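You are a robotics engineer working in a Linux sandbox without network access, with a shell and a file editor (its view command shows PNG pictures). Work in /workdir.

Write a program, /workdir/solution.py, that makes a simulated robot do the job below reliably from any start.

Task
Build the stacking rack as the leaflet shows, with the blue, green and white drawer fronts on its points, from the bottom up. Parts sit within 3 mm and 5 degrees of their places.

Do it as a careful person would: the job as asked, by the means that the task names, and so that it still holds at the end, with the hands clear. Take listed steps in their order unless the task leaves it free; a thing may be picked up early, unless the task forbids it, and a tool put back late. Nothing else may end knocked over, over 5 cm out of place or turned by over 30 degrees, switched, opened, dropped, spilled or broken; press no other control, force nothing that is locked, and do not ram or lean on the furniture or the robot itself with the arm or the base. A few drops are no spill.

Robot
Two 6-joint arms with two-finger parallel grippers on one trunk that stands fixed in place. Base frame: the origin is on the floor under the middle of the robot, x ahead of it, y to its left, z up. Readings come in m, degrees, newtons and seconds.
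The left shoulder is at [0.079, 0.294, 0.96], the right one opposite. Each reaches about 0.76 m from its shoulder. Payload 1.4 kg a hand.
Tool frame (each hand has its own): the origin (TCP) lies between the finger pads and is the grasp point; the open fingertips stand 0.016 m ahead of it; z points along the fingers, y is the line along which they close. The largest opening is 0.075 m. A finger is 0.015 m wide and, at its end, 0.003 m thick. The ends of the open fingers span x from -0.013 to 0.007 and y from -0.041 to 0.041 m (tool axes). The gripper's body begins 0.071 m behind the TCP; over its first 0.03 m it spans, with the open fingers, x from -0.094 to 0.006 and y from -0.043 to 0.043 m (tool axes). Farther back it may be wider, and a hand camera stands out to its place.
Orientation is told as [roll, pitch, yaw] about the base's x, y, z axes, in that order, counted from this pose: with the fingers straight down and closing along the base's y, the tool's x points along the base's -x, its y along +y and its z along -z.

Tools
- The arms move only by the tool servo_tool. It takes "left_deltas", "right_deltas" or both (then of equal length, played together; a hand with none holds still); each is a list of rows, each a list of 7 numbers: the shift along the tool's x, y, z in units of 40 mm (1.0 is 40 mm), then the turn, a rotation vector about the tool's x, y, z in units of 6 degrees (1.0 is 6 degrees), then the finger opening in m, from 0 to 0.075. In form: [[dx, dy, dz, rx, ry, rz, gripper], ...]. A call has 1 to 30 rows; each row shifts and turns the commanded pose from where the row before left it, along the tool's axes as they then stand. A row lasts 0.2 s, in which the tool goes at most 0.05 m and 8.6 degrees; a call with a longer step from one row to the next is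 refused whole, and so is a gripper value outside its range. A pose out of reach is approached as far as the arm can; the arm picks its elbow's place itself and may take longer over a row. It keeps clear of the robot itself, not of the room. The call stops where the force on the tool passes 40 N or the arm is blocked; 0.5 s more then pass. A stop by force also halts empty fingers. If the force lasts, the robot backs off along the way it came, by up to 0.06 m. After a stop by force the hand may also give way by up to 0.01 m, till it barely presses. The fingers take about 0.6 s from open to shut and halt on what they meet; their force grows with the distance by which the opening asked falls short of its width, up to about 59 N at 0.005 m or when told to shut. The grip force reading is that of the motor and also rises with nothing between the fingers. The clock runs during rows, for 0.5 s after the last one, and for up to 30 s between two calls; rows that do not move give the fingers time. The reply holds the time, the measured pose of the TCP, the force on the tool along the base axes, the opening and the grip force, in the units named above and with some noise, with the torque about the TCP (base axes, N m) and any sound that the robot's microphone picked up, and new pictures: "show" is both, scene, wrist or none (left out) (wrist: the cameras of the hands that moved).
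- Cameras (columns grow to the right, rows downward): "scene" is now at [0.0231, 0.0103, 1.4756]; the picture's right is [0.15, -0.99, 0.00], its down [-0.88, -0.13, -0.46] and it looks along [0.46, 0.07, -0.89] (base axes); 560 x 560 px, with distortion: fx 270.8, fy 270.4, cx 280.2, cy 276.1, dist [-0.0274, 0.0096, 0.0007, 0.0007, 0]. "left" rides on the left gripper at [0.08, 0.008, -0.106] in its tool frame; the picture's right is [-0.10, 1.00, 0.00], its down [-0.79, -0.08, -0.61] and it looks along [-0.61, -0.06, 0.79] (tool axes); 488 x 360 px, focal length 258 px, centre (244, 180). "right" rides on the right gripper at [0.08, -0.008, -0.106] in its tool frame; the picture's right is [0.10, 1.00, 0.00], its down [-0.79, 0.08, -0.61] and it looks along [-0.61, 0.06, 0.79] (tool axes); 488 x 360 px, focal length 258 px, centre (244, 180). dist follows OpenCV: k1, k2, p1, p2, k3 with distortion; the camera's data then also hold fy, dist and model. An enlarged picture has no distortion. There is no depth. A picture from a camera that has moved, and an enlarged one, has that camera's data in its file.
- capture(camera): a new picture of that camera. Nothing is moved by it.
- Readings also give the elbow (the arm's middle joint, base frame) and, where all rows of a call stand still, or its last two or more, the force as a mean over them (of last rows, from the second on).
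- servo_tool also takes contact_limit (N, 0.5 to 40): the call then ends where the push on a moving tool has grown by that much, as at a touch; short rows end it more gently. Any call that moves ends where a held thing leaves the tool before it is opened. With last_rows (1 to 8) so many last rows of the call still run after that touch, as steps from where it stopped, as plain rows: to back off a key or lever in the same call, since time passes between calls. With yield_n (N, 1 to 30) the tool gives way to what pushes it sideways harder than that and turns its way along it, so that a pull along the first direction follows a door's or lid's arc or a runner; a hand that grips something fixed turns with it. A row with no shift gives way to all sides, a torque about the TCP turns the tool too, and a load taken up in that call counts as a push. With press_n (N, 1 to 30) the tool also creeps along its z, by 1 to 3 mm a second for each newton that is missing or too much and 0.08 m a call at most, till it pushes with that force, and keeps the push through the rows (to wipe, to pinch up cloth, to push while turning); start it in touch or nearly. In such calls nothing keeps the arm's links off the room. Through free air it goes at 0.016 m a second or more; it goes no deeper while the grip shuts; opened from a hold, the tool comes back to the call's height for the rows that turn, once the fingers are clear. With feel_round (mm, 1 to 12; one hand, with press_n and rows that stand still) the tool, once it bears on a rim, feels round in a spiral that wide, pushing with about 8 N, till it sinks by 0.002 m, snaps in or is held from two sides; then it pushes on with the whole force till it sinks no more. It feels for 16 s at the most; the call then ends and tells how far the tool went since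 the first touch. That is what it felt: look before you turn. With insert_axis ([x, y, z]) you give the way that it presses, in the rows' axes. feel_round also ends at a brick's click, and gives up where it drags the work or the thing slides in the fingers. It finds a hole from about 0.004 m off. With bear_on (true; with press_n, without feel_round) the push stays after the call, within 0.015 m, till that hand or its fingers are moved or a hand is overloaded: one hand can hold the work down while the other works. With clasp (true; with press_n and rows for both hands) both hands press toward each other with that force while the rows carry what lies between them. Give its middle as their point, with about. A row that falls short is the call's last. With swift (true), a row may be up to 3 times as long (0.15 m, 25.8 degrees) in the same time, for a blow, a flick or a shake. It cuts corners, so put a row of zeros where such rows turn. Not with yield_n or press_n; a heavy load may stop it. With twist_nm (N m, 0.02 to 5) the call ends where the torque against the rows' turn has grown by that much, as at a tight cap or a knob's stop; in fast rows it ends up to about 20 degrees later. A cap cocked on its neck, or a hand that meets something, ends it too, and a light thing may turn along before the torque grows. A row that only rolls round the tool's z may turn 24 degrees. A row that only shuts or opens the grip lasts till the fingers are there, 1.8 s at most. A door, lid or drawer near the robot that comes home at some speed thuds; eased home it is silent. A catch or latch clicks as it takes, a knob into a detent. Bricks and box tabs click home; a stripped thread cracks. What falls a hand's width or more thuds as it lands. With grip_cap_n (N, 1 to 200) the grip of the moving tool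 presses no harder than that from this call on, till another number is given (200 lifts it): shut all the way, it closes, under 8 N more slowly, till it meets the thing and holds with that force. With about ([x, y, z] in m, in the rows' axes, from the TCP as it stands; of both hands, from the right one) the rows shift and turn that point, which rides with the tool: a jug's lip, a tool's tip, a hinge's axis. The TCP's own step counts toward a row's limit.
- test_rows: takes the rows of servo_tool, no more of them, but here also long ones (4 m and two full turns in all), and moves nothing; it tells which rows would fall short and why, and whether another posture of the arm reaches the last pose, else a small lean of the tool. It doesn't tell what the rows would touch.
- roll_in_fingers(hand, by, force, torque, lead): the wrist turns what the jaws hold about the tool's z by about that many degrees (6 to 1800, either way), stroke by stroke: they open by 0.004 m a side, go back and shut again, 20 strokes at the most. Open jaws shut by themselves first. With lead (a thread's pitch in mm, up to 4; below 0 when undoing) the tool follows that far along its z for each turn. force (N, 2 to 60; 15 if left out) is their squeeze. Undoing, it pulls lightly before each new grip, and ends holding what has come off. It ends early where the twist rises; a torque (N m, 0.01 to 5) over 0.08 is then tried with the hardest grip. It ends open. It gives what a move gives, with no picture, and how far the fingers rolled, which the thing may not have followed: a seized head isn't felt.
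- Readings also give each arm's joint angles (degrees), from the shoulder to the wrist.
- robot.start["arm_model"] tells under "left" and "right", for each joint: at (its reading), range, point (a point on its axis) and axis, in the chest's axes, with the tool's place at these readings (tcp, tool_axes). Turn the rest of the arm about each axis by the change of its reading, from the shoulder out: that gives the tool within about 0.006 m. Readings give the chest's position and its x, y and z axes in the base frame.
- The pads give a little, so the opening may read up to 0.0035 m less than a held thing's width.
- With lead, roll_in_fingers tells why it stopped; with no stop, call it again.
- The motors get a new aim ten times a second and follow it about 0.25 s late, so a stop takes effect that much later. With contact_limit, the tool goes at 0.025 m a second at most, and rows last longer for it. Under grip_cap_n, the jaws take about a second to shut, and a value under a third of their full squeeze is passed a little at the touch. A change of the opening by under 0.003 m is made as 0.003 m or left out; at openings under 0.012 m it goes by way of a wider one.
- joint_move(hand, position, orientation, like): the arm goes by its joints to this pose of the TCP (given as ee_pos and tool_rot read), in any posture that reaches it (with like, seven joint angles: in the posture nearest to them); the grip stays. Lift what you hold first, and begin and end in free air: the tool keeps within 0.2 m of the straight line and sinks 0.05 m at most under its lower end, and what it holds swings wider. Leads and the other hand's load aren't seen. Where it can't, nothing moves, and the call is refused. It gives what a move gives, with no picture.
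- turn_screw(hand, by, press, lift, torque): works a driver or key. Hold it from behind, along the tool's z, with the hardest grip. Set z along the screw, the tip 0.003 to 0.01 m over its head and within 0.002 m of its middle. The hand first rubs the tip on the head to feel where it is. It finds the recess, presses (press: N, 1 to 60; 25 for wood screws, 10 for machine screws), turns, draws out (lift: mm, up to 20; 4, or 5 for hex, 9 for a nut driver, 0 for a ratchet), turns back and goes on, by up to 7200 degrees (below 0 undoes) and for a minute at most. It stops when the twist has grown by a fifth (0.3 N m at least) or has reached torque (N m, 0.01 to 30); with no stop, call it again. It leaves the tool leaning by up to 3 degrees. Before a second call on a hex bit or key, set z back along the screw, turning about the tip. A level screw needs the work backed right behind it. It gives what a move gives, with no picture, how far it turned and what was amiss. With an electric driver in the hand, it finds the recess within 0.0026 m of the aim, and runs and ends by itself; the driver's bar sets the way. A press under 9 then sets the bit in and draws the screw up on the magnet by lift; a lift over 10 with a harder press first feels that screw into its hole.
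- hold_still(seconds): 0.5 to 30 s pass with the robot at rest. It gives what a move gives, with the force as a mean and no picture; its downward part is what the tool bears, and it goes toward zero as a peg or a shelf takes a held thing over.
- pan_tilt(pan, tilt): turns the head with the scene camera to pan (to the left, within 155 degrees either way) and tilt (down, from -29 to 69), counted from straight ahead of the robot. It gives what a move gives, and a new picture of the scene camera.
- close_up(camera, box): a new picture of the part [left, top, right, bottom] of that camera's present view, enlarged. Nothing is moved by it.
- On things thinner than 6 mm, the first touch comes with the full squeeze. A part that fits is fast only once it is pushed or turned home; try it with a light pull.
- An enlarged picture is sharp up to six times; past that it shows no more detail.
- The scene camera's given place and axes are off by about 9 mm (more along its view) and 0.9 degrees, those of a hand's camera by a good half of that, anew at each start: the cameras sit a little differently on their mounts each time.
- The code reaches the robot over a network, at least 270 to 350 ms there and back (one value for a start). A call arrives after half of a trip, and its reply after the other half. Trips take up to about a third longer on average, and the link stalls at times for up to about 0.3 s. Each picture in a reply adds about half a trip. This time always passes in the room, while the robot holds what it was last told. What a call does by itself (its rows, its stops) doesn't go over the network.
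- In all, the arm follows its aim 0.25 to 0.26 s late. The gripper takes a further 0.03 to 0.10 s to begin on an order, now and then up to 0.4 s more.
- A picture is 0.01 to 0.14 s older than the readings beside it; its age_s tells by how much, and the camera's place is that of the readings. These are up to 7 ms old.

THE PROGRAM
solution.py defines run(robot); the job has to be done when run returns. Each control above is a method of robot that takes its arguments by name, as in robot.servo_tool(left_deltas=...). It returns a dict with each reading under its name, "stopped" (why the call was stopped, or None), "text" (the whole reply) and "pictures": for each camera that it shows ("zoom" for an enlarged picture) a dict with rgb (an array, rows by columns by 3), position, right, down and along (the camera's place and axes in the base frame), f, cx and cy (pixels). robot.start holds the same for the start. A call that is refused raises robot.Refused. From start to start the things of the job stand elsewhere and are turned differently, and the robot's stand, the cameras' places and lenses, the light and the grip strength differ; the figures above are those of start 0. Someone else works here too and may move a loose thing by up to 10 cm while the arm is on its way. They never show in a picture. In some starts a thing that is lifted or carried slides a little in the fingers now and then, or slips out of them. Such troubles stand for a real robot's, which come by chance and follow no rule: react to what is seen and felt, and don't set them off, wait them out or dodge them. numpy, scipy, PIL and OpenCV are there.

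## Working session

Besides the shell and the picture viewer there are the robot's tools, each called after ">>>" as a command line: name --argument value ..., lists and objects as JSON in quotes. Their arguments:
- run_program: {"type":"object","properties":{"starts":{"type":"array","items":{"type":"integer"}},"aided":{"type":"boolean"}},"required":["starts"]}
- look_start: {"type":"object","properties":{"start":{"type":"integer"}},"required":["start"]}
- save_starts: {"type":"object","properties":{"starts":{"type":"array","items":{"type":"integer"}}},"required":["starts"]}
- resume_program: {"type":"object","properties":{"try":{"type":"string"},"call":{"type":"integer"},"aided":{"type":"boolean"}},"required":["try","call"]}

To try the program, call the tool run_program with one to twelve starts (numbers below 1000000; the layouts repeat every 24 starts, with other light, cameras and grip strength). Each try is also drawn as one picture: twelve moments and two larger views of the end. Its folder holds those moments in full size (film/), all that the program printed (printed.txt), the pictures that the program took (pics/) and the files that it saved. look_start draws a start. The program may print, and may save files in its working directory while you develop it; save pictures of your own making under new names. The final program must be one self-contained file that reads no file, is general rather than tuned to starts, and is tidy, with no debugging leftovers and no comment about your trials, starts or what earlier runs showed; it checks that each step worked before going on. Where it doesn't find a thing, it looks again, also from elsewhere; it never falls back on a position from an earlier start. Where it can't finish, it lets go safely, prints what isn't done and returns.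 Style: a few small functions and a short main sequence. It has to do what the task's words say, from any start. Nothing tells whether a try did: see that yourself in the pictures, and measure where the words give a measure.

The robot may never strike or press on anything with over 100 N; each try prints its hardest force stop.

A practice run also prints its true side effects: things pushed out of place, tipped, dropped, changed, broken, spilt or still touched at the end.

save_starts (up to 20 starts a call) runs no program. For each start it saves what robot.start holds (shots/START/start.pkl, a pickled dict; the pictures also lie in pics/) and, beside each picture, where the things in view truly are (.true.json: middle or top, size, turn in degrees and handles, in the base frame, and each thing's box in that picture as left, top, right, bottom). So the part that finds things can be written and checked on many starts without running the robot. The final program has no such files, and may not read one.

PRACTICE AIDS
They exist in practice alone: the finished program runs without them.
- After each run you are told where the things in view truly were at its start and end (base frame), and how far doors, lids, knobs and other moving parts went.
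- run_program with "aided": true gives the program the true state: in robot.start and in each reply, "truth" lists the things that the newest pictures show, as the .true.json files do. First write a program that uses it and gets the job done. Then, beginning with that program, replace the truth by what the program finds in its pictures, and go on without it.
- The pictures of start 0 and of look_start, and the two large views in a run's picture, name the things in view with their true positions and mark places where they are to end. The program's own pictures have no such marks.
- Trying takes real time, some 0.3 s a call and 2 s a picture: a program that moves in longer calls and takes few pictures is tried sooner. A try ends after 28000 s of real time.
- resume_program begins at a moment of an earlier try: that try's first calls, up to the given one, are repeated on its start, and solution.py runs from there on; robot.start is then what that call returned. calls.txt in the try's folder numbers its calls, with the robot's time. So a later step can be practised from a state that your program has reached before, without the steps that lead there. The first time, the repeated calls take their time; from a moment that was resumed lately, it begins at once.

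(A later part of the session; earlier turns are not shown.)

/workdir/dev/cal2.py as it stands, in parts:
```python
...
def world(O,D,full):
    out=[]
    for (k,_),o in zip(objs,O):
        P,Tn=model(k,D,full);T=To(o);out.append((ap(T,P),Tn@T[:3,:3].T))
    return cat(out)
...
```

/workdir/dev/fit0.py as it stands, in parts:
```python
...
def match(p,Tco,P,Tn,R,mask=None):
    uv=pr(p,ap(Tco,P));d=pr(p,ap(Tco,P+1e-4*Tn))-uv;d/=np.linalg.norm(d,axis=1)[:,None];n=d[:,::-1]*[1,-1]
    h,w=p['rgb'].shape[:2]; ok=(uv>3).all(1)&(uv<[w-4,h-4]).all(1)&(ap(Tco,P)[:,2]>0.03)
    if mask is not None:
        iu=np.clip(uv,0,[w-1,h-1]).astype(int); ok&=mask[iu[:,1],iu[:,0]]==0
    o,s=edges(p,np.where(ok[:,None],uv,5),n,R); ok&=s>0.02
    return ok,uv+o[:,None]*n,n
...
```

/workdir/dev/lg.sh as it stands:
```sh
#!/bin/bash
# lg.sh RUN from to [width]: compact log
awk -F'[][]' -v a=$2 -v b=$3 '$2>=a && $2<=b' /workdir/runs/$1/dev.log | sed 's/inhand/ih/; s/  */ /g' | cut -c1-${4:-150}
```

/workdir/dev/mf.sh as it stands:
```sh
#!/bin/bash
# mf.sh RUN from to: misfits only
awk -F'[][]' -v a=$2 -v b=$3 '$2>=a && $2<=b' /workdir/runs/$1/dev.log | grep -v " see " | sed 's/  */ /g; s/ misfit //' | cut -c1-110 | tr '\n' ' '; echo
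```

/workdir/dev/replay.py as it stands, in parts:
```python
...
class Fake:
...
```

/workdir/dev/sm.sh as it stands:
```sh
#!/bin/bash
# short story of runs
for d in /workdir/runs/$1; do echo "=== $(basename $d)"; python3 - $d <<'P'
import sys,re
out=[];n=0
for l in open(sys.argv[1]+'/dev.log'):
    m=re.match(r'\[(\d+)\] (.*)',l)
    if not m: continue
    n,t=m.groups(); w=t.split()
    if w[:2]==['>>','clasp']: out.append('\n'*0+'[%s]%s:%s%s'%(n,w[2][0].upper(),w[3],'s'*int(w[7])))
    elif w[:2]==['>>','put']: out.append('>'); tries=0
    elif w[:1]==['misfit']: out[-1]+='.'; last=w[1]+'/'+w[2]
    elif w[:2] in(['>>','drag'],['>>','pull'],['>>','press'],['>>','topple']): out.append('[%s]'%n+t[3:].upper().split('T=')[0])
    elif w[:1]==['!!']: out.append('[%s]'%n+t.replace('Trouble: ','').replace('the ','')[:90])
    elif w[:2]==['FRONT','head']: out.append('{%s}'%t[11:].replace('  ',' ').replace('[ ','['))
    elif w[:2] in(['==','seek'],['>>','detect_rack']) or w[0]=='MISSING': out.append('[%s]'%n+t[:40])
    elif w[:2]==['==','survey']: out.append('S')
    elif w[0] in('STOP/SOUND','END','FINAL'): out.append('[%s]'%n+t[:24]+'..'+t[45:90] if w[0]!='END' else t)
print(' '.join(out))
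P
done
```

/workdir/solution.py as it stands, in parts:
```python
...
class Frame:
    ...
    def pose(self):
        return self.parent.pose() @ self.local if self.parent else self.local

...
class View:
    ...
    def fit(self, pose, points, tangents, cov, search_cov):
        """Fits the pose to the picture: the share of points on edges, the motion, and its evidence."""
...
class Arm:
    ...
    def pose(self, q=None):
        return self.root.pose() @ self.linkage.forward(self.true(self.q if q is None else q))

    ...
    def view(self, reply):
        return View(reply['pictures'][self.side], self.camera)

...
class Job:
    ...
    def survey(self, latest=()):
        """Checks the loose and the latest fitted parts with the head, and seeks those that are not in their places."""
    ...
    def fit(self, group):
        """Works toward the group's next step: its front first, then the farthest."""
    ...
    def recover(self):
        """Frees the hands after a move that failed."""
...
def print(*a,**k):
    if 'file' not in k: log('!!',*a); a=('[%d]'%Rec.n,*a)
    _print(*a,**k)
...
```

```bash
cd /workdir/dev; ./sm.sh '021*149' | fold -w 220; ./sm.sh '021*144' | fold -w 220; ls /workdir/runs | tail -14; cat tb2.py; cat tb3.py; cat replay.py
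```

```text
=== 021_start149
[30]L:ti4 >.. [44]DRAG [-0.03  0.07 -0.  ] -35  [44]L:ba0 S [78]L:ra10 >....... [101]L:ra11 >... S [123]L:bl1 >... [138]L:gr2 >.. [153]L:bl1 >...... S {bl1 [-0.8 1.9] true [-1.2 1.6]} [178]L:bl1 >...... S {bl1 [0.2 0.2] 
true [-0.8 -0.6]} [203]L:po12 >..... [222]L:po17 >... [237]L:po19 >.... [254]L:po14 >.... S {bl1 [0. -0.1] true [-0.8 -0.6]} [279]L:ra6 >..... [297]L:ra8 >.... S {bl1 [-0.1 -0.3] true [-0.8 -0.6]} [320]L:gr2 >..... S {gr
2 [0.4 0.8] true [-0.1 -0. ]} [344]L:po16 >.... [361]L:po18 >.... [378]L:po15 >..... [396]L:po13 >.... S {gr2 [0.2 0.9] true [-0.1 -0. ]} [421]L:ti4 [427]STOP/SOUND stopped in ro..held thing left the tool; the commanded 
pose  [428]!! left arm fell short: stopped in row 8 (left hand): held thing left tool; commanded pose S [437]L:ti5 [445]PULL RA7 [-0.03 -0.  ] [-0.1   0.01 -0.  ]  >... >.... [465]L:ra7s >..... [481]L:ti5 [489]PULL RA9 [
-0.03 -0.  ] [-0.15  0.05 -0.  ]  >.. >.... [508]L:ra9 >... S {gr2 [0.5 0.3] true [-0.2 0. ]} [529]L:wh3 >..... S {wh3 [0.5 -0.9] } [552]L:ti5 >.......... [583]L:ti4 >.. [598]L:ti4 >.. [615]L:ti4 >.. [629]L:ti4 >... [644
]L:ti4 >.. [658]L:ti4 >.. [672]L:ti4 >.. [688]L:ti4 >.. [702]L:ti4 >.. [719]L:ti4 >.. [733]L:ti4 >.. [747]L:ti4 >.. [762]L:ti4 >.. [777]L:ti4 > [786]STOP/SOUND stopped in ro..held thing left the tool; the commanded pose 
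 [787]!! left arm fell short: stopped in row 4 (left hand): held thing left tool; commanded pose S [796]L:ti4 >... S {wh3 [0.9 -1.6] } [819]L:wh3 >...... S {wh3 [1.3 -1.1] } [843]!! The rack is built. END calls 843 cpu 1
12
=== 021_start144
[30]L:ti4 >.. [46]R:ti5 >.. [65]DRAG [-0.09 -0.03  0.  ] -45  [65]L:ba0 S [99]L:ra10 >...... [122]L:ra11 >..... S [145]L:bl1 >... S {bl1 [0.3 0.2] true [-0. -0.]} [166]L:po13 >....... [187]L:po15 >.... [203]L:po14 >.... 
[219]L:po18 >..... S {bl1 [0.4 0.4] true [-0. -0.]} [244]L:ra8 >.... [262]L:ra7s >...... S {bl1 [0.2 0.2] true [-0. -0.]} [289]L:gr2 >.... S {gr2 [0.3 0.7] true [-0.1 -0.1]} [311]L:po12 >....... [333]L:po16 >.. [345]!! p
ost has slipped. >.. S [361]L:po16 >..... [378]R:po17 >... [394]R:po19 >...... S {gr2 [-0.4 1. ] true [-0.1 -0. ]} [419]L:ra6s >.... [439]L:ti5 [448]PULL RA9 [0.03 0.  ] [-0.05 -0.02 -0.  ]  >........................ [49
4]!! tie cannot be lined up. >... S [512]L:ti5 [520]PULL RA9 [0.03 0.  ] [-0.09 -0.04 -0.  ]  >............. [543]!! tie cannot be lined up. >... S [561]L:ra9s >........ S {gr2 [-0.1 0.9] true [-0.1 0.1]} [596]L:wh3 [599
]!! white front is not where it was expected. S [607]L:wh3 >..... S {wh3 [0.4 -0.3] } [630]L:ti5 >......................... [689]!! tie does not go home. >... S [706]L:ti5 >............... [748]L:ti4 >.. [765]L:ti4 >.. [
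779]L:ti4 >.. [794]L:ti4 >.. [808]L:ti4 >.. [822]L:ti4 >.. [837]L:ti4 >.. [851]L:ti4 >.. [865]L:ti4 >.. [879]L:ti4 >.. [893]L:ti4 >.. [907]L:ti4 >.. [921]L:ti4 >... [938]L:ti4 >.. [952]L:ti4 >... [967]L:ti4 >.. [982]L:ti
4 [988]STOP/SOUND stopped in ro..held thing left the tool; the commanded pose  [989]!! left arm fell short: stopped in row 8 (left hand): held thing left tool; commanded pose S [998]L:ti4 >.. [1013]L:ti4 >.. [1029]L:ti4 
>.. [1043]L:ti4 >... [1058]L:ti4 >.. [1072]L:ti4 >.. [1087]L:ti4 >.. [1101]L:ti4 >.. [1116]L:ti4 >.. [1130]L:ti4 >.. [1144]L:ti4 >.. [1158]L:ti4 >.. [1172]L:ti4 >.. [1187]L:ti4 >.. [1201]L:ti4 >.. [1215]L:ti4 >.. [1229]L
:ti4 >... [1244]L:ti4 [1250]STOP/SOUND stopped in ro..held thing left the tool; the commanded pose  [1251]!! left arm fell short: stopped in row 8 (left hand): held thing left tool; commanded pose S [1260]L:ti4 >.. [1275
]L:ti4 >.. [1289]L:ti4 >.. [1303]!! Giving up: work makes no headway. [1304]!! Not fitted: tie. END calls 1304 cpu 152
019_start131
020_start129
021_start144
021_start145
021_start146
021_start147
021_start148
021_start149
021_start150
021_start151
021_start152
021_start153
021_start154
021_start155
"""tb.py KIND RUN..: estimated misfit (seat axes, x = ahead of the camera) at the last hover and when seated"""
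from replay import *
kind=sys.argv[1]; OUT=[]; np.set_printoptions(precision=1,suppress=True,linewidth=200)
for run in sys.argv[2:]:
    d=glob.glob(f'/workdir/runs/{run}')[0]
    G={'REPLAY':True}; exec(compile(open(d+'/solution.py').read(),'s','exec'),G); G['log']=lambda *a:None; G['_print']=lambda *a,**k:None
    put=G['put']; mis=G['misfit']; H=[]
    def misfit(part,seat):
        if part.kind in kind and isinstance(part.parent,G['Arm']) and S.get('on'):
            a=part.parent; base=a.world.base; seats=base.pose()@S['seat']@G['GRIPS'][part.kind].turns; T=part.pose(); s=seats[G['norm']((seats-T)[:,:3,0]).argmin()]
            f=G['unit'](np.cross(a.pose()[:3,1]*[1,1,0],[0,0,1])); f*=np.sign(f@(T[:3,3]-a.camera.pose()[:3,3])); l=np.cross([0,0,1],f); e=(T-s)[:3,3]*1e3; r=G['to_step'](T@np.linalg.inv(s))[3:]/G['DEG']
            H.append((G['Rec'].n,np.array([e@f,e@l,e[2],r[2],r@l])))
        return mis(part,seat)
    S={}
    def put2(arm,frame,seat,descent):
        S.update(on=frame is arm.world.base,seat=seat); H.clear(); K=arm.held.kind; gx=np.linalg.inv(arm.held.local)[0,3]
        try: return put(arm,frame,seat,descent)
        finally:
            if H:
                ends=[i for i in range(len(H)) if i==len(H)-1 or H[i+1][0]>H[i][0]+1]
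                OUT.append((run[-3:],H[0][0],K,arm.side,np.degrees(np.arccos(-arm.pose()[2,2])),seat[2,3],[(H[i-1][1],H[i][1]) for i in ends],gx))
                0 and print(run[-3:],H[0][0],'p%.0f'%np.degrees(np.arccos(-arm.pose()[2,2])),' | '.join('%s>%s'%(H[i-1][1][[0,1,3]],H[i][1]) for i in ends[-3:]).replace('  ',' ').replace('[ ','['),flush=True)
            S['on']=False
    G['put']=put2; G['misfit']=misfit
    try: G['run'](Fake(d))
    except End: pass
pickle.dump(OUT,open('/tmp/tb_%s.pkl'%sys.argv[2],'wb'))
import pickle,glob,numpy as np,collections
np.set_printoptions(precision=2,suppress=True,linewidth=200)
R=sum((pickle.load(open(f,'rb')) for f in glob.glob('/tmp/tb_*.pkl')),[])
D=collections.defaultdict(list)
for run,n,k,side,p,z,T,gx in R:
    if T[-1][1][2]<(12.5 if k=='tie' else 8): D[k,round(z*1000)].append(np.r_[T[-1][1],p,len(T),T[0][1][:2]-T[0][0][:2]])
for k in sorted(D): A=np.array(D[k]); print(k,len(A),'mean',A.mean(0),'sd',A.std(0)[:5])
for k in ('rail','post'):
    print(k); 
    for run in sorted({r[0] for r in R}): print(' ',run,' '.join('%s%.1f/%.1f(%d)'%(r[3][0],*r[6][-1][1][:2],len(r[6])) for r in R if r[0]==run and r[2]==k))
"""replay.py RUN [experiment files] ; env SHOW=call numbers, QUIET"""
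from lib import *
import numpy as np
class End(BaseException): pass
class Fake:
    class Refused(Exception): pass
    def __init__(s,d):
        s.d=d;f=open(d+'/calls.pkl','rb');s.calls=[]
        try:
            while 1: s.calls.append(pickle.load(f))
        except (EOFError,pickle.UnpicklingError): pass
        s.files={};it={c:iter(sorted(glob.glob(f'{d}/pics/*_{c}.png'),key=lambda f:int(os.path.basename(f).split('_')[0]))) for c in ('left','right','scene','zoom')}
        for n,c in enumerate(s.calls):
            for cam in c[2].get('pictures') or {}: s.files[n,cam]=next(it[cam],None)
        s.n=0;s.start=s.get(0);s.strict=True
    def get(s,n):
        r=dict(s.calls[n][2])
        if r.get('pictures'):
            r['pictures']={c:dict(p,rgb=np.array(Image.open(s.files[n,c]).convert('RGB'))) for c,p in r['pictures'].items()}
        return r
    def __getattr__(s,name):
        def f(**k):
            s.n+=1
            if s.n>=len(s.calls) or s.n>int(os.environ.get('UPTO',1e9)): raise End
            if s.calls[s.n][0]!=name or set(k)!=set(s.calls[s.n][1]) or k.get('show')!=s.calls[s.n][1].get('show'): print('DIVERGED at',s.n,name,s.calls[s.n][0]); raise End
            return s.get(s.n)
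        return f
def replay(run,src=None,on_view=None,quiet=False):
    d=glob.glob(f'/workdir/runs/{run}')[0]; G={'REPLAY':True,'ON_VIEW':on_view and (lambda *a:on_view(G,*a))}
    exec(compile(src or open(d+'/solution.py').read(),'solution.py','exec'),G)
    if quiet: G['log']=lambda *a:None
    try: G["run"](Fake(d))
    except Exception as e: print("TROUBLE",repr(e))
    except End: pass
    return G
if __name__=='__main__':
    show=[int(x) for x in os.environ.get('SHOW','').split()];ims=[];lab=[]
    if show: os.environ.setdefault('UPTO',str(max(show)))
    def on_view(G,world,view,balls,out):
        if G['Rec'].n in show:
            sc=float(os.environ.get('SC',1.6)); lab.append(G['Rec'].n)
            if view.size[0]<600: ims.append(overlay(G,world,view,balls,sc,out))
            else:
                z=float(os.environ.get('HZ',1.5)); o=overlay(G,world,view,balls,z,out) if not os.environ.get('RAW') else np.array(Image.fromarray(view.rgb).resize((int(1800*z),int(1200*z)),Image.BICUBIC))
                at=world.base.pose()[:3,3]+[0,0,.1] if not os.environ.get('AT') else np.array(eval(os.environ['AT']))
                u,v=(view.project(G['apply'](G['invert'](view.camera.pose()),at[None]))[0]*z).astype(int); w,h=int(244*sc),int(180*sc)
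                ims.append(o[max(v-h,0):v+h,max(u-w,0):u+w])
    src=source()+''.join(open('/workdir/dev/'+f).read() for f in sys.argv[2:]) if len(sys.argv)>2 else None
    replay(sys.argv[1],src,on_view,bool(os.environ.get('QUIET',show)))
    if ims: mont(ims,'/workdir/v/a.png',min(len(ims),int(os.environ.get('COLS',2))),1,lab)
```

```bash
cd /workdir/dev; export OMP_NUM_THREADS=1 OPENBLAS_NUM_THREADS=1; ./mf.sh 021_start144 625 750 | fold -w 220; SC=1.25 COLS=3 SHOW="637 638 640 642 643 644" timeout 500 python3 replay.py 021_start144 | tail -3
```

```text
[630] FRONT head wh3 [ 0.4 -0.3]  [630] offs wh3 [ 0.4 -0.3 0.1] True [630] == rescue done 17 [630] == fit done 17 [630] >> clasp left ti5 cost 0.6 skew 0 pitch 18 at [0.49 0.04 0.74] grip [-31. 0. 24.] head 0 t=0 [640] 
>> put ti5 [0.53 0.23 0.92] t=1583 [643]3.0 17.1 [644]2.0 24.0 [645]1.5 23.3 [646]1.7 21.9 [647]2.0 25.7 [648]0.5 20.9 [649]3.3 17.5 [654]2.6 25.0 [655]1.3 19.2 [656]0.9 22.3 [657]3.0 15.7 [662]1.9 24.3 [663]1.3 21.1 [66
4]0.5 21.3 [665]3.9 16.4 [670]2.6 23.6 [671]1.2 23.8 [672]0.9 24.5 [673]1.0 15.6 [678]2.9 24.8 [679]1.1 21.8 [680]2.9 15.9 [685]1.6 21.5 [686]0.5 23.6 [687]4.7 15.5 [689] !! Trouble: the tie does not go home. [691] >> pu
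t ti5 [0.5 0.51 0.74] t=1703 [694]1.9 24.3 [695]1.2 19.2 [696]2.4 -1.3 [696] >> release width 22.9 t=1719 [699] == survey done 17 [706] == fit done 17 [706] >> clasp left ti5 cost 0.8 skew 0 pitch 26 at [0.5 0.51 0.74] g
rip [-33. 0. 24.] head 0 t=0 [713] >> put ti5 [0.53 0.23 0.92] t=1751 [716]1.2 18.1 [717]2.1 22.4 [718]0.9 21.1 [719]3.0 15.3 [724]5.4 26.3 [725]1.0 22.0 [726]0.9 17.4 [731]4.9 31.0 [732]1.1 19.3 [733]4.3 18.0 [738]0.2 2
0.6 [739]1.1 15.9 [744]0.9 21.5 [745]3.9 8.4 [745] >> release width 22.7 t=1826 [748]0.4 -0.5 [748] == fit done 18 [748] >> clasp left ti4 cost 1.3 skew 0 pitch 34 at [0.44 0.8 0.74] grip [-36. 0. 23.] head -0 t=1832 
[494] Trouble: the tie cannot be lined up.
[543] Trouble: the tie cannot be lined up.
[599] Trouble: the white front is not where it was expected.
```

```bash
cd /workdir/dev; export OMP_NUM_THREADS=1 OPENBLAS_NUM_THREADS=1; (nohup python3 tb2.py rail,post,tie 021_start144 021_start145 021_start146 021_start147 021_start148 021_start149 > /tmp/tb_a.log 2>&1 &) ; SC=1.25 COLS=3 SHOW="642 648 649 653 744 745" timeout 500 python3 replay.py 021_start144 | tail -1
```

```text
[689] Trouble: the tie does not go home.
```

View /workdir/v/a.png

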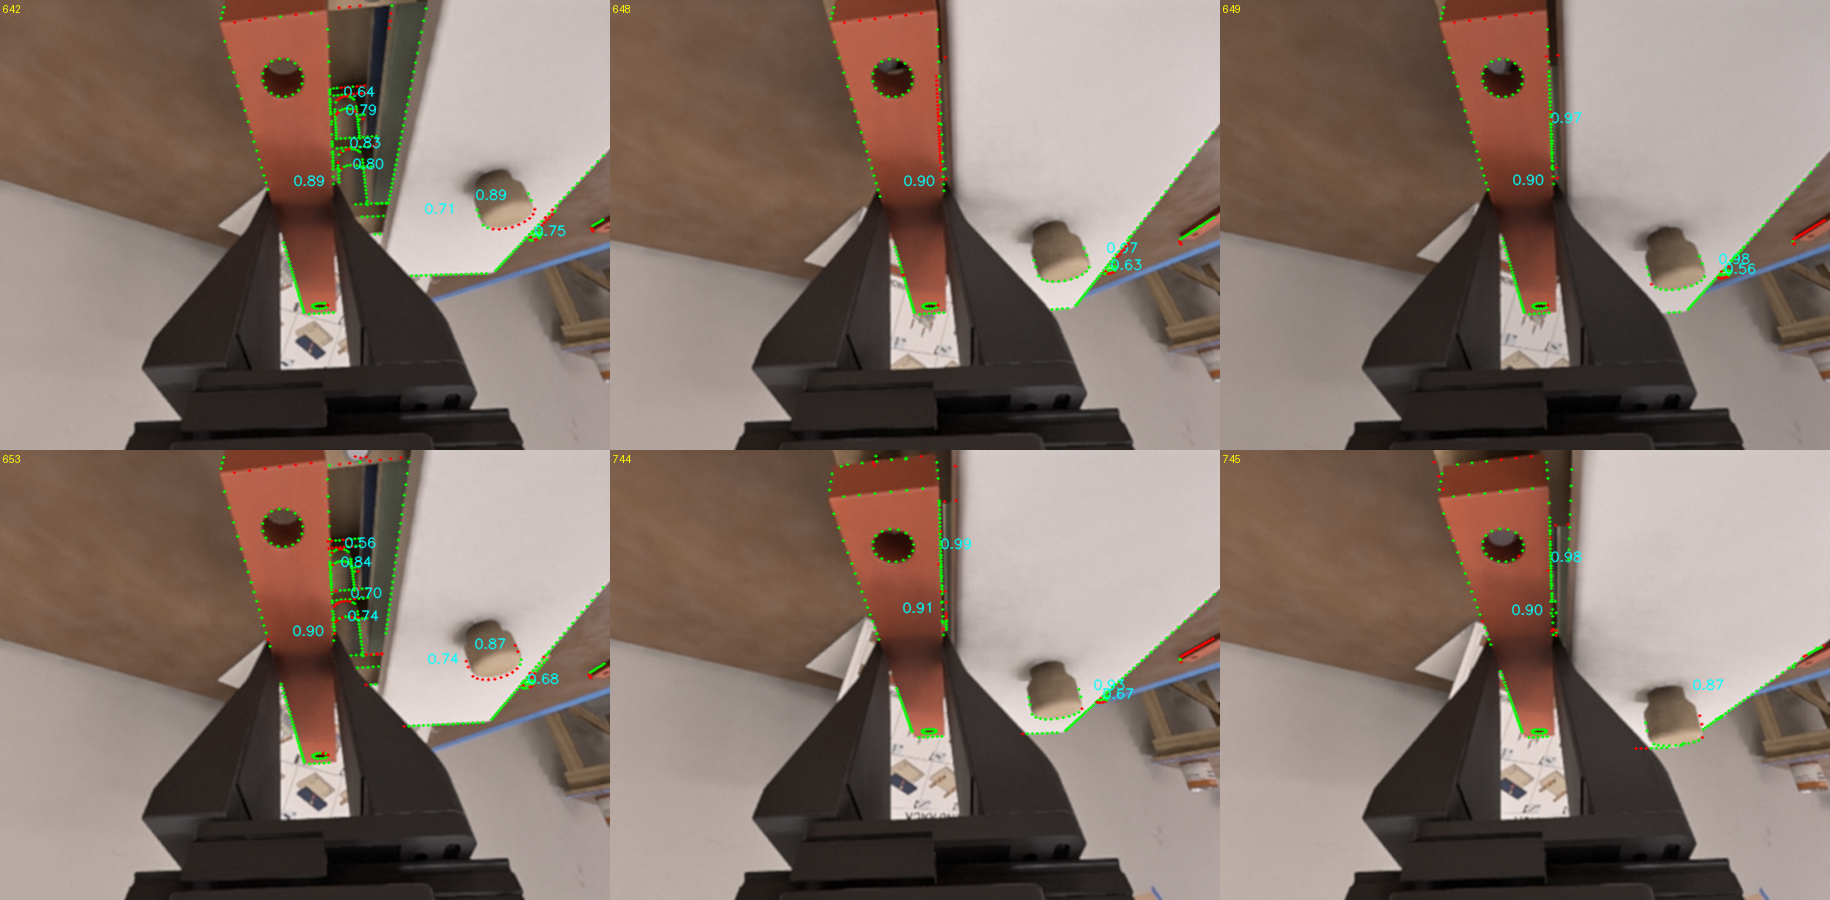

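```bash
cd /workdir/dev; export OMP_NUM_THREADS=1 OPENBLAS_NUM_THREADS=1
cat > rs.py <<'E'
"""replay from a snapshot: G,job,go = resume(run, snap, src)"""
from replay import *
def load(run,src=None):
    d=glob.glob(f'/workdir/runs/{run}')[0]; G={'REPLAY':True}
    exec(compile(src or open(d+'/solution.py').read(),'s','exec'),G); G['log']=lambda *a:None; G['_print']=lambda *a,**k:None
    return d,G
def snaps(d): return sorted(int(os.path.basename(f)[:4]) for f in glob.glob(d+'/snap/*.pkl'))
def resume(d,G,n,fake=None):
    f=fake or Fake(d); f.n=n; r=G['Rec'](f); G['Rec'].n=n
    return G['restore'](d+'/snap/%04d.pkl'%n)
def first(d,done):
    import re
    for l in open(d+'/dev.log'):
        m=re.match(r'\[(\d+)\] == fit done (\d+)',l)
        if m and int(m[2])==done: return int(m[1])
E
cat > fs.py <<'E'
from rs import *
np.set_printoptions(precision=1,suppress=True,linewidth=200)
for run in sys.argv[1:]:
    d,G=load(run); n=first(d,17); job=resume(d,G,n); out=[]
    wh=[p for p in job.world.parts if p.name=='white front'][0]; st={'last':None}
    def on(world,view,balls,shares):
        if wh.parent is job.base:
            y=wh.local[1,3]*1e3; a=job.arms[0]; t=(np.linalg.inv(job.base.pose())@a.pose())[:3,3]*1e3
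            if abs(t[1])<120 and t[2]<300 and a.camera is view.camera: out.append('%d:%s%.0f/%.0f=%.1f'%(G['Rec'].n,'' if a.held else 'o',t[1],t[2],y))
    G['ON_VIEW']=on
    try:
        for k in range(3):
            try:
                if job.failed: job.recover(); job.survey(); job.failed=False
                job.fit(job.groups[-1])
            except G['Trouble']: job.failed=True; job.failures+=1
    except End: pass
    print(run,' '.join(out),flush=True)
E
timeout 550 python3 fs.py 021_start14{4,5,6,7,8,9} 021_start15{0,1,2,3,4,5} 2>&1 | fold -w 230
```

```text
DIVERGED at 625 servo_tool close_up
021_start144 
DIVERGED at 412 servo_tool close_up
021_start145 
DIVERGED at 481 servo_tool close_up
021_start146 
DIVERGED at 443 servo_tool close_up
021_start147 
DIVERGED at 475 servo_tool close_up
021_start148 
DIVERGED at 547 servo_tool close_up
021_start149 
DIVERGED at 461 servo_tool close_up
021_start150 
DIVERGED at 449 servo_tool close_up
021_start151 
DIVERGED at 557 servo_tool close_up
021_start152 
DIVERGED at 503 servo_tool close_up
021_start153 
DIVERGED at 584 servo_tool close_up
021_start154 
DIVERGED at 424 servo_tool close_up
021_start155 
```

```bash
cd /workdir/dev; export OMP_NUM_THREADS=1 OPENBLAS_NUM_THREADS=1
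python3 - <<'E'
s=open('rs.py').read()
s=s[:s.index('def first')]+'''def first(d,done):
    import re
    L=open(d+'/dev.log').read().split('\\n')
    for l,nx in zip(L,L[1:]):
        m=re.match(r'\\[(\\d+)\\] == fit done (\\d+)',l)
        if m and int(m[2])==done and 'inspect' not in nx: return int(m[1])
'''
open('rs.py','w').write(s)
E
timeout 550 python3 fs.py 021_start14{4,5,6,7,8,9} 021_start15{0,1,2,3,4,5} 2>&1 | fold -w 230
```

```text
021_start144 642:-92/250=-0.2 643:-63/220=0.3 644:-66/227=-0.3 645:-65/226=-0.5 646:-65/225=-0.7 647:-66/229=-0.8 648:-64/224=-0.8 649:-64/219=-0.7 651:-64/236=-0.7 653:-90/251=-0.6 654:-66/228=-0.7 655:-65/222=-0.7 656:-65/225=-0
.7 657:-64/217=-0.7 659:-63/235=-0.7 661:-86/254=-0.7 662:-66/227=-0.7 663:-65/224=-0.7 664:-64/224=-0.7 665:-64/218=-0.6 667:-64/238=-0.7 669:-88/255=-0.7 670:-65/226=-0.7 671:-63/227=-0.6 672:-65/227=-0.7 673:-65/217=-0.7 675:-6
5/233=-0.8 677:-89/255=-0.8 678:-64/227=-0.8 679:-63/225=-0.5 680:-63/217=-0.3 682:-63/234=-0.3 684:-89/254=-0.5 685:-67/224=-0.5 686:-66/226=-0.5 687:-67/217=-0.5 689:-66/235=-0.5 715:-92/258=0.1 716:-64/223=0.1 717:-65/227=0.1 7
18:-64/226=0.1 719:-64/219=0.1 721:-66/239=0.1 723:-87/257=0.2 724:-67/232=0.2 725:-63/227=0.2 726:-64/222=0.2 728:-64/238=0.2 730:-87/259=0.2 731:-67/236=0.2 732:-63/224=0.2 733:-63/222=0.2 735:-61/236=0.2 737:-87/258=0.2 738:-64
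/226=0.2 739:-64/220=0.2 741:-63/235=0.3 743:-87/261=0.3 744:-62/227=0.2 745:-62/213=1.1 748:o-61/275=4.2
021_start145 427:-90/249=-0.8 428:-62/220=-0.5 429:-65/225=-0.5 430:-65/211=-0.5 433:o-66/269=0.8 443:90/258=1.2 444:65/229=1.2 445:64/229=1.2 446:64/215=1.0 449:o64/269=-1.9
021_start146 497:-91/249=-0.2 498:-63/220=-0.3 499:-63/224=-0.2 500:-63/222=-0.3 501:-65/213=-1.4 503:-64/232=-1.0 505:-88/256=-0.8 506:-65/226=-0.7 507:-63/227=-0.6 508:-65/226=-0.6 509:-64/225=-0.6 510:-66/207=-1.7 513:o-64/262=
3.0 515:o96/94=2.9 516:o95/44=3.0 520:95/60=3.0 522:-105/77=3.0 523:-106/48=3.0 524:-107/25=2.9 527:o-106/74=2.9 529:o-101/89=2.9 530:o-104/43=2.9 534:-103/60=2.9
021_start147 451:o-36/94=-0.4 452:o-35/45=-0.4 457:-35/55=-0.4 459:-88/252=-0.3 460:-65/223=-1.5 461:-64/211=0.2 464:o-65/262=1.7 466:o116/89=1.7 467:o116/45=1.7 471:117/52=1.7 473:87/252=1.5 474:64/222=1.5 475:64/215=1.2 477:64/2
27=0.7 479:88/251=0.9 480:63/223=1.5 481:64/222=1.3 482:65/213=1.1 484:65/224=1.3 486:91/250=1.2 487:63/223=1.2 488:64/211=-0.3 491:o66/259=-3.0
021_start148 490:-88/251=-1.0 491:-65/228=-1.0 492:-64/224=-1.0 493:-64/221=-1.0 495:-64/229=-1.0 497:-86/254=-1.0 498:-66/224=-0.9 499:-64/230=-1.0 500:-63/226=-0.9 501:-64/220=-0.9 503:-63/230=-0.9 505:-87/255=-0.9 506:-63/223=-
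0.9 507:-64/226=-0.9 508:-65/216=-0.1 510:-65/235=-0.3 512:-90/260=-0.6 513:-64/225=-0.6 514:-65/216=-0.6 516:-65/234=-0.6 518:-88/260=-0.7 519:-61/224=-0.2 520:-63/213=-0.4 523:o-64/271=2.0 533:90/258=1.8 534:64/230=1.9 535:64/21
5=2.0 538:o65/269=-1.7
021_start149 563:-88/253=-0.6 564:-61/220=-0.2 565:-64/226=-0.2 566:-65/216=-0.2 568:-67/233=-0.3 570:-87/258=-0.3 571:-65/225=-0.3 572:-63/226=-0.3 573:-64/226=-0.3 574:-64/215=-0.3 576:-64/229=-0.2 578:-90/261=-0.3 579:-65/225=-
0.3 580:-64/211=-0.2 583:o-64/270=2.5 585:o-8/97=2.5 586:o-8/50=2.5 587:o-4/45=2.5 591:0/55=2.5
021_start150 475:-91/252=0.3 476:-65/229=0.2 477:-65/224=0.2 478:-64/208=0.3 481:o-63/264=3.3 483:o95/96=3.2 484:o94/48=3.2 485:o94/46=3.2 500:o79/95=3.2 501:o82/47=3.2 505:80/60=3.2 508:-117/73=3.2 509:-118/44=3.2 510:-119/22=3.2
 513:o-115/72=3.2
021_start151 465:-89/249=0.1 466:-61/220=-0.2 467:-65/229=-0.2 468:-64/228=-0.3 469:-65/216=-0.2 471:-65/233=-0.3 473:-88/256=-0.1 474:-63/224=-0.0 475:-65/212=-0.0 478:o-66/267=2.4 489:88/258=2.3 490:63/231=2.3 491:63/226=2.2 492
:64/215=1.7 495:o66/264=-1.9
021_start152 573:100/255=-0.2 598:-86/256=-0.0 599:-64/227=0.0 600:-64/211=-0.6 603:o-66/271=2.6 612:90/249=2.7 613:65/222=2.7 614:64/214=2.3 617:o66/266=-0.6
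021_start153 542:-87/252=-0.6 543:-64/220=-0.6 544:-64/227=-0.6 545:-64/214=-0.2 548:o-67/266=1.0 558:89/252=1.7 559:63/225=1.8 560:65/227=1.8 561:63/227=1.8 562:64/218=1.6 564:65/232=1.6 566:88/256=1.8 567:64/228=1.8 568:65/224=1
.8 569:63/227=1.8 570:64/214=1.4 573:o64/270=-1.6
021_start154 621:-89/254=-0.4 622:-63/221=-0.9 623:-65/226=-1.0 624:-66/217=-1.0 626:-67/234=-0.9 628:-87/258=-0.6 629:-64/226=-0.6 630:-65/217=-0.6 632:-65/232=-0.5 634:-89/259=-0.5 635:-66/227=-0.4 636:-62/224=-0.4 637:-62/227=-
0.4 638:-65/227=-0.4 639:-62/222=-0.4 640:-65/228=-0.4 641:-66/218=-0.4 643:-63/231=-0.4 645:-88/258=-0.3 646:-64/224=-0.3 647:-64/217=-0.3 649:-63/233=-0.3 651:-87/260=-0.2 652:-67/225=-0.2 653:-65/228=-0.2 654:-66/227=-0.2 655:-
67/217=-0.2 657:-67/233=-0.2 659:-88/258=-0.2 660:-62/226=-0.1 661:-64/217=-0.1 663:-63/232=-0.1 690:-89/254=-0.2 691:-64/223=-0.2 692:-62/227=-0.2 693:-65/227=-0.2 694:-64/229=-0.2 695:-65/219=-0.2 697:-64/232=-0.2 699:-87/258=-0
.2 700:-64/227=-0.2 701:-64/219=-0.2 703:-64/233=-0.2 705:-87/258=-0.2 706:-65/226=-0.2 707:-63/229=-0.2 708:-64/226=-0.2 709:-65/219=-0.2 711:-66/233=-0.2 713:-88/258=-0.1 714:-65/227=-0.1 715:-64/227=-0.1 716:-65/219=-0.1 718:-6
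3/232=-0.1 720:-90/264=-0.1 721:-66/227=-0.1 722:-66/226=-0.1 723:-66/219=-0.1 725:-66/236=-0.1 727:-87/261=-0.1 728:-62/228=-0.1 729:-62/226=-0.1 730:-64/219=-0.1 732:-63/235=-0.1 759:-89/251=-0.1 760:-62/221=-0.3 761:-64/227=-0.
3 762:-65/218=-0.4 764:-65/233=-0.1 766:-90/257=-0.0 767:-64/226=-0.0 768:-66/218=-0.0 770:-66/236=0.1 772:-88/264=0.1 773:-65/227=0.1 774:-64/226=0.1 775:-63/212=0.3 778:o-63/273=3.5
021_start155 441:-89/250=-0.3 442:-63/221=-0.3 443:-64/226=-0.3 444:-64/223=-0.2 445:-65/216=-0.2 447:-64/233=-0.2 449:-88/259=-0.1 450:-65/224=-0.1 451:-65/225=-0.0 452:-64/226=-0.0 453:-64/227=-0.0 454:-66/217=-0.0 456:-67/234=-
0.0 458:-88/257=0.0 459:-65/224=0.0 460:-66/227=0.1 461:-64/225=0.0 462:-65/228=0.0 463:-64/226=0.0 464:-64/209=0.0 467:o-65/265=3.0 477:-80/78=2.9 478:-78/48=2.9 479:-77/27=2.9 482:o-74/73=2.9 484:o-74/89=2.9 485:o-77/46=2.9 490:
-73/57=2.9 492:-79/70=2.9 493:-78/42=2.9 494:-80/21=2.9 497:o-75/65=2.9
```

```bash
cd /workdir/dev; export OMP_NUM_THREADS=1 OPENBLAS_NUM_THREADS=1; timeout 560 python3 tb2.py rail,post,tie 021_start151 021_start152 021_start153  021_start155 > /tmp/tb_b.log 2>&1; cat /tmp/tb_a.log /tmp/tb_b.log; ls /tmp/tb_*; pgrep -f tb2; python3 tb3.py
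```

```text
/tmp/tb_021_start144.pkl
/tmp/tb_021_start151.pkl
/tmp/tb_a.log
/tmp/tb_b.log
('post', 32) 40 mean [ 0.15  0.02  0.07 -0.07  0.02 27.95  1.02  0.2   0.14] sd [0.69 0.32 0.34 0.16 0.17]
('post', 106) 40 mean [ 0.64 -0.07  0.02 -0.01 -0.2  42.48  1.    0.7  -0.06] sd [0.69 0.53 0.36 0.15 0.25]
('rail', 20) 20 mean [ 0.27  0.04 -0.09 -0.01 -0.17 22.36  1.2   0.35  0.12] sd [0.32 0.25 0.29 0.12 0.17]
('rail', 94) 20 mean [ 0.09  0.07  0.32 -0.03 -0.23 30.67  1.05  0.47  0.32] sd [0.63 0.43 0.3  0.14 0.18]
('rail', 168) 20 mean [ 0.83  0.15 -0.64 -0.02  0.44 42.86  1.25  1.55  1.02] sd [0.73 0.85 3.47 0.48 2.45]
('tie', 180) 17 mean [ 1.71  0.04  8.49  0.08 -0.47 19.69  2.    1.39 -0.33] sd [0.71 0.85 1.62 0.15 0.2 ]
rail
  144 l0.2/0.3(2) l0.7/0.3(1) l-0.3/0.3(1) l1.1/0.8(1) l0.5/-2.0(1) l1.6/0.4(2)
  145 l0.1/-0.4(1) l0.3/-0.2(1) l-0.2/0.2(1) l1.3/-0.1(1) r0.7/0.5(1) r0.6/0.6(1)
  146 l0.2/-0.2(1) l0.7/0.1(1) l-0.1/0.8(1) l-0.7/-0.1(1) l0.8/0.6(1) l1.6/0.9(1)
  147 l-0.5/0.1(2) l0.2/0.3(1) l-0.8/-0.4(1) l-0.6/0.4(1) l1.7/-0.9(1) l1.2/-0.4(1)
  148 l0.3/0.2(1) l0.3/0.3(1) l-0.2/0.8(1) l0.2/0.1(1) l0.4/0.8(2) l0.3/0.8(1)
  149 l0.6/0.4(2) l0.4/-0.2(1) l-0.0/0.2(1) l-0.0/0.1(1) l0.6/-0.0(1) l0.6/0.3(1)
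  151 l0.0/-0.1(1) l0.2/0.2(1) l-0.1/0.1(1) l-0.1/-0.1(1) l2.7/-0.4(3) l2.0/0.0(1)
  152 l0.6/0.1(1) l0.2/0.2(1) l-0.0/0.4(1) r1.0/-0.6(1) l-0.1/-0.1(2) r0.2/0.2(1)
  153 l0.1/-0.2(1) l-0.0/0.1(2) l-0.7/0.2(1) r0.9/-0.4(2) r1.0/-0.0(1) r-0.0/2.3(1)
  155 l-0.2/-0.4(1) l0.9/-0.4(1) l-0.0/-0.7(1) r1.1/-0.4(1) r-0.1/-0.9(1) l0.5/0.6(1)
post
  144 l-0.1/-0.3(1) l0.3/0.0(1) l0.7/-0.1(1) l0.3/-0.0(1) l0.4/0.5(1) l-0.1/-0.7(1) l0.3/0.1(1) r1.9/0.3(1) r0.6/-0.0(1)
  145 l0.4/-0.3(1) r0.9/0.1(1) l0.8/0.2(1) l-0.7/-0.2(1) l0.9/-0.9(1) r0.3/0.5(1) l1.9/-0.3(1) r-0.0/0.0(1)
  146 l0.2/0.2(1) l-0.1/-0.7(1) l0.5/0.4(1) l-0.4/0.4(1) l0.9/0.8(1) l1.0/-0.5(1) r0.7/-0.6(1) r2.0/0.4(1)
  147 l0.5/-0.1(1) l0.5/0.0(1) l-1.1/-0.4(1) l-0.8/0.5(1) l0.6/-0.4(1) l2.4/-0.1(1) r-0.2/-0.0(1) r0.0/0.2(1)
  148 l0.1/0.2(1) l-0.4/-0.3(1) l1.1/0.1(1) l2.2/0.4(1) l0.7/0.4(1) l0.5/-1.4(1) l1.6/0.4(1) l-0.0/-0.6(1)
  149 l0.7/0.0(1) l-0.2/-0.3(1) l1.1/0.1(1) l-0.9/0.1(1) l0.7/0.4(1) l0.1/-0.6(1) l0.3/-0.8(1) l0.3/-0.4(1)
  151 l0.5/0.4(1) l-0.1/-0.8(1) l0.4/0.2(1) l-0.9/0.1(1) l0.4/0.9(1) l0.6/0.0(1) l-0.1/-0.7(1) l0.7/-0.2(1)
  152 l0.5/0.8(1) l0.1/0.2(1) r-1.2/-0.2(1) l-0.2/-0.0(1) l1.1/0.7(1) l1.2/-0.1(1) r-0.1/-0.2(1) r1.2/-0.3(1)
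  153 l0.1/-0.5(1) r-0.9/-0.1(1) l0.8/0.1(2) r-0.0/0.2(1) l1.3/-0.0(1) r-0.1/-0.8(1) l1.2/-0.1(1) r-0.2/0.4(1)
  155 l0.2/0.3(1) l-0.0/0.5(1) l0.9/-0.2(1) l-0.2/-0.0(1) l0.1/-0.4(1) r-0.8/-0.3(1) l1.1/1.0(1) r0.2/-0.3(1)
```

```bash
cd /workdir/dev; for a in "152 566 580" "147 44 56" "148 96 106" "152 45 54" "153 400 410"; do set -- $a; echo "--- $a"; ./lg.sh 021_start$1 $2 $3 170; done; grep -h -i "someone\|moved\|slid\|slip" /workdir/runs/021_start1*/*.txt | grep -v "^\[" | cut -c1-200 | head -20; ls /workdir/runs/021_start152
```

```text
--- 152 566 580
[566] see cam4.9mm/0.81 ra9:0.85 ba0:0.69 po13:0.64 bl1:0.82 ra8:0.37 gr2:0.19 po19:0.31 *ti5:0.89
[567] see cam0.8mm/0.12 ra9:0.69 ba0:0.92 po13:0.39 bl1:0.01 ra8:0.67 *ti5:0.91
[571] see cam10.1mm/1.70 ra9:0.85 ba0:0.91 po13:0.34 bl1:0.01 po19:0.50 ra8:0.46 gr2:0.25 *ti5:0.89 ih [-0.2 -0.1 0.3 0.3 -0.2 -0.6]
[571] >> put ti5 [0.48 0.19 0.92] t=1386
[573] see cam1.4mm/0.16 wh3:0.31 po13:0.54 po19:0.43 ra8:0.44 ra6:0.21 ra9:0.23 po15:0.58 po18:0.25 *ti5:0.88 ih [-0.1 0. 0. 0.1 0. -0. ]
[573] !! Trouble: the base is not where it was expected.
[575] >> put ti5 [0.52 0.51 0.74] t=1394
[577] see cam1.5mm/0.35 ti4:0.95 *ti5:0.90 ih [-0. 0. -0. 0.1 0. 0.1]
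[578] see cam0.0mm/0.00 *ti5:0.91 ih [ 0. 0. 0.1 0.1 -0. 0. ]
[578] misfit 1.1 18.2
[579] see cam0.0mm/0.00 *ti5:0.91 ih [ 0. 0. 0.1 0. -0.1 0. ]
[579] misfit 2.8 -2.2
[579] >> release width 23.0 t=1406
--- 147 44 56
[45] see cam2.0mm/0.30 ra6:0.81 ra7:0.83 ba0:0.85 ra8:0.91 ra10:0.47 *ti4:0.92
[45] == move_base done 0
[45] >> drag [-0.04 0.04 0. ] -27 t=116
[45] >> clasp left ba0 cost 2.0 skew 0 pitch 15 at [0.5 0.3 0.74] grip [-85. 64. 41.] head 60 t=116
[47] see cam1.0mm/0.22 ra8:0.86 ra11:0.87 ti4:0.91 ra6:0.72 ra10:0.92 po14:0.82 po18:0.90 po19:0.62 ra7:0.86 *ba0:0.07
[47] !! Trouble: the base is not where it was expected.
[48] == survey done 0
[55] see cam0.3mm/0.02 ba0:0.13 ra10:0.87 ra7:0.90 ra6:0.89 ti5:0.90 ra11:0.89 ra9:0.96 ra8:0.93 bl1:0.99 gr2:0.97 ti4:0.94 wh3:0.98 po13:0.81 po16:0.82 po18:0.77 po12:0.
[55] >> detect_rack t=0
[55] see cam0.1mm/0.01 ba0:0.84 ra10:0.87 ra7:0.89 ra6:0.89 ti5:0.90 ra11:0.88 ra9:0.96 ra8:0.93 bl1:0.99 gr2:0.97 ti4:0.95 wh3:0.98 po13:0.80 po16:0.82 po17:0.86 po18:0.
[55] == move_base done 0
[55] >> drag [-0.01 -0.03 0. ] 5 t=0
[55] >> clasp left ba0 cost 2.1 skew 0 pitch 15 at [0.43 0.3 0.74] grip [-85. 64. 41.] head -80 t=0
--- 148 96 106
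[96] see cam0.4mm/0.17 ba0:0.90 ra9:0.91 ra7:0.92 ra8:0.89 po17:0.65 *ra10:0.93
[96] misfit 0.2 0.1
[96] == fit done 1
[96] >> clasp left ra11 cost 0.3 skew 0 pitch 26 at [0.32 0.03 0.74] grip [-1. 0. 20.] head -0 t=218
[98] see cam0.4mm/0.28 ra7:0.81 po13:0.82 ra9:0.75 po19:0.90 po18:0.95 po15:0.89 po12:0.82 *ra11:0.01
[98] !! Trouble: the rail is not where it was expected.
[99] == survey done 1
[106] see cam0.2mm/0.02 ba0:0.87 ti5:0.86 ra6:0.91 ra9:0.91 ra7:0.91 ra8:0.84 ra11:0.17 ra10:0.91 bl1:0.99 gr2:0.95 wh3:0.98 ti4:0.95 po12:0.82 po15:0.80 po18:0.81 po13:0
[106] == fit done 1
[106] >> clasp left ra11 cost 0.4 skew 0 pitch 10 at [0.4 0.04 0.74] grip [-3. 0. 20.] head -0 t=0
--- 152 45 54
[45] see cam2.1mm/0.56 gr2:0.82 bl1:0.93 wh3:0.97 *ti4:0.89
[45] == move_base done 0
[45] >> clasp left ra9 cost 1.0 skew 0 pitch 26 at [0.52 0.15 0.74] grip [-1. 0. 20.] head -0 t=118
[47] see cam4.0mm/0.25 ra10:0.85 ba0:0.89 ti5:0.93 po12:0.89 ra7:0.81 ra8:0.71 *ra9:0.13
[47] !! Trouble: the rail is not where it was expected.
[48] == survey done 0
--- 153 400 410
[401] see cam2.1mm/0.39 ba0:0.90 bl1:0.80 po15:0.55 ra8:0.34 ra9:0.85 po17:0.75 ra10:0.35 gr2:0.94 po18:0.69 po19:0.61 po13:0.43 *ti5:0.77
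[401] == fit done 15
[401] >> clasp right ra8 cost 1.7 skew 0 pitch 48 at [0.6 0.02 0.74] grip [-53. 0. 19.] head 0 t=1053
[403] see cam2.3mm/0.17 ra10:0.85 ra9:0.86 ba0:0.86 po19:0.83 po12:0.73 po13:0.64 ra6:0.77 po18:0.85 bl1:0.88 gr2:0.55 po15:0.33 po17:0.54 ti4:1.00 *ra8:0.25
[403] !! Trouble: the rail is not where it was expected.
[404] == survey done 15
calls.pkl
calls.txt
dev.log
film
film.png
pics
printed.txt
snap
solution.py
```

```bash
cd /workdir/dev; export OMP_NUM_THREADS=1; SC=1.2 COLS=3 SHOW="565 566 567 571 573 577" timeout 500 python3 replay.py 021_start152 | tail -1; ./lg.sh 021_start152 560 566 170
```

```text
[573] Trouble: the base is not where it was expected.
[562] see cam0.1mm/0.01 ti4:0.89 wh3:0.95 ba0:0.97 ti5:0.95 gr2:0.92 ra11:0.87 ra6:0.90 po18:0.90 po17:0.85 po19:0.89 ra7:0.84 po15:0.82 ra8:0.85 po13:0.90 bl1:0.92 po12:
[562] FRONT head wh3 [-0.9 -0.2] true [ 55.5 -238.4]
[562] offs wh3 [-0.9 -0.2 0. ] True
[562] == rescue done 17
[562] == fit done 17
[562] >> clasp left ti5 cost 0.4 skew 0 pitch 18 at [0.51 0.06 0.74] grip [-31. 0. 24.] head 0 t=0
[565] see cam1.5mm/0.24 bl1:0.95 po13:0.87 ra9:0.84 ra8:0.87 ba0:0.98 po19:0.36 gr2:0.15 *ti5:0.84
[566] see cam4.9mm/0.81 ra9:0.85 ba0:0.69 po13:0.64 bl1:0.82 ra8:0.37 gr2:0.19 po19:0.31 *ti5:0.89
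```

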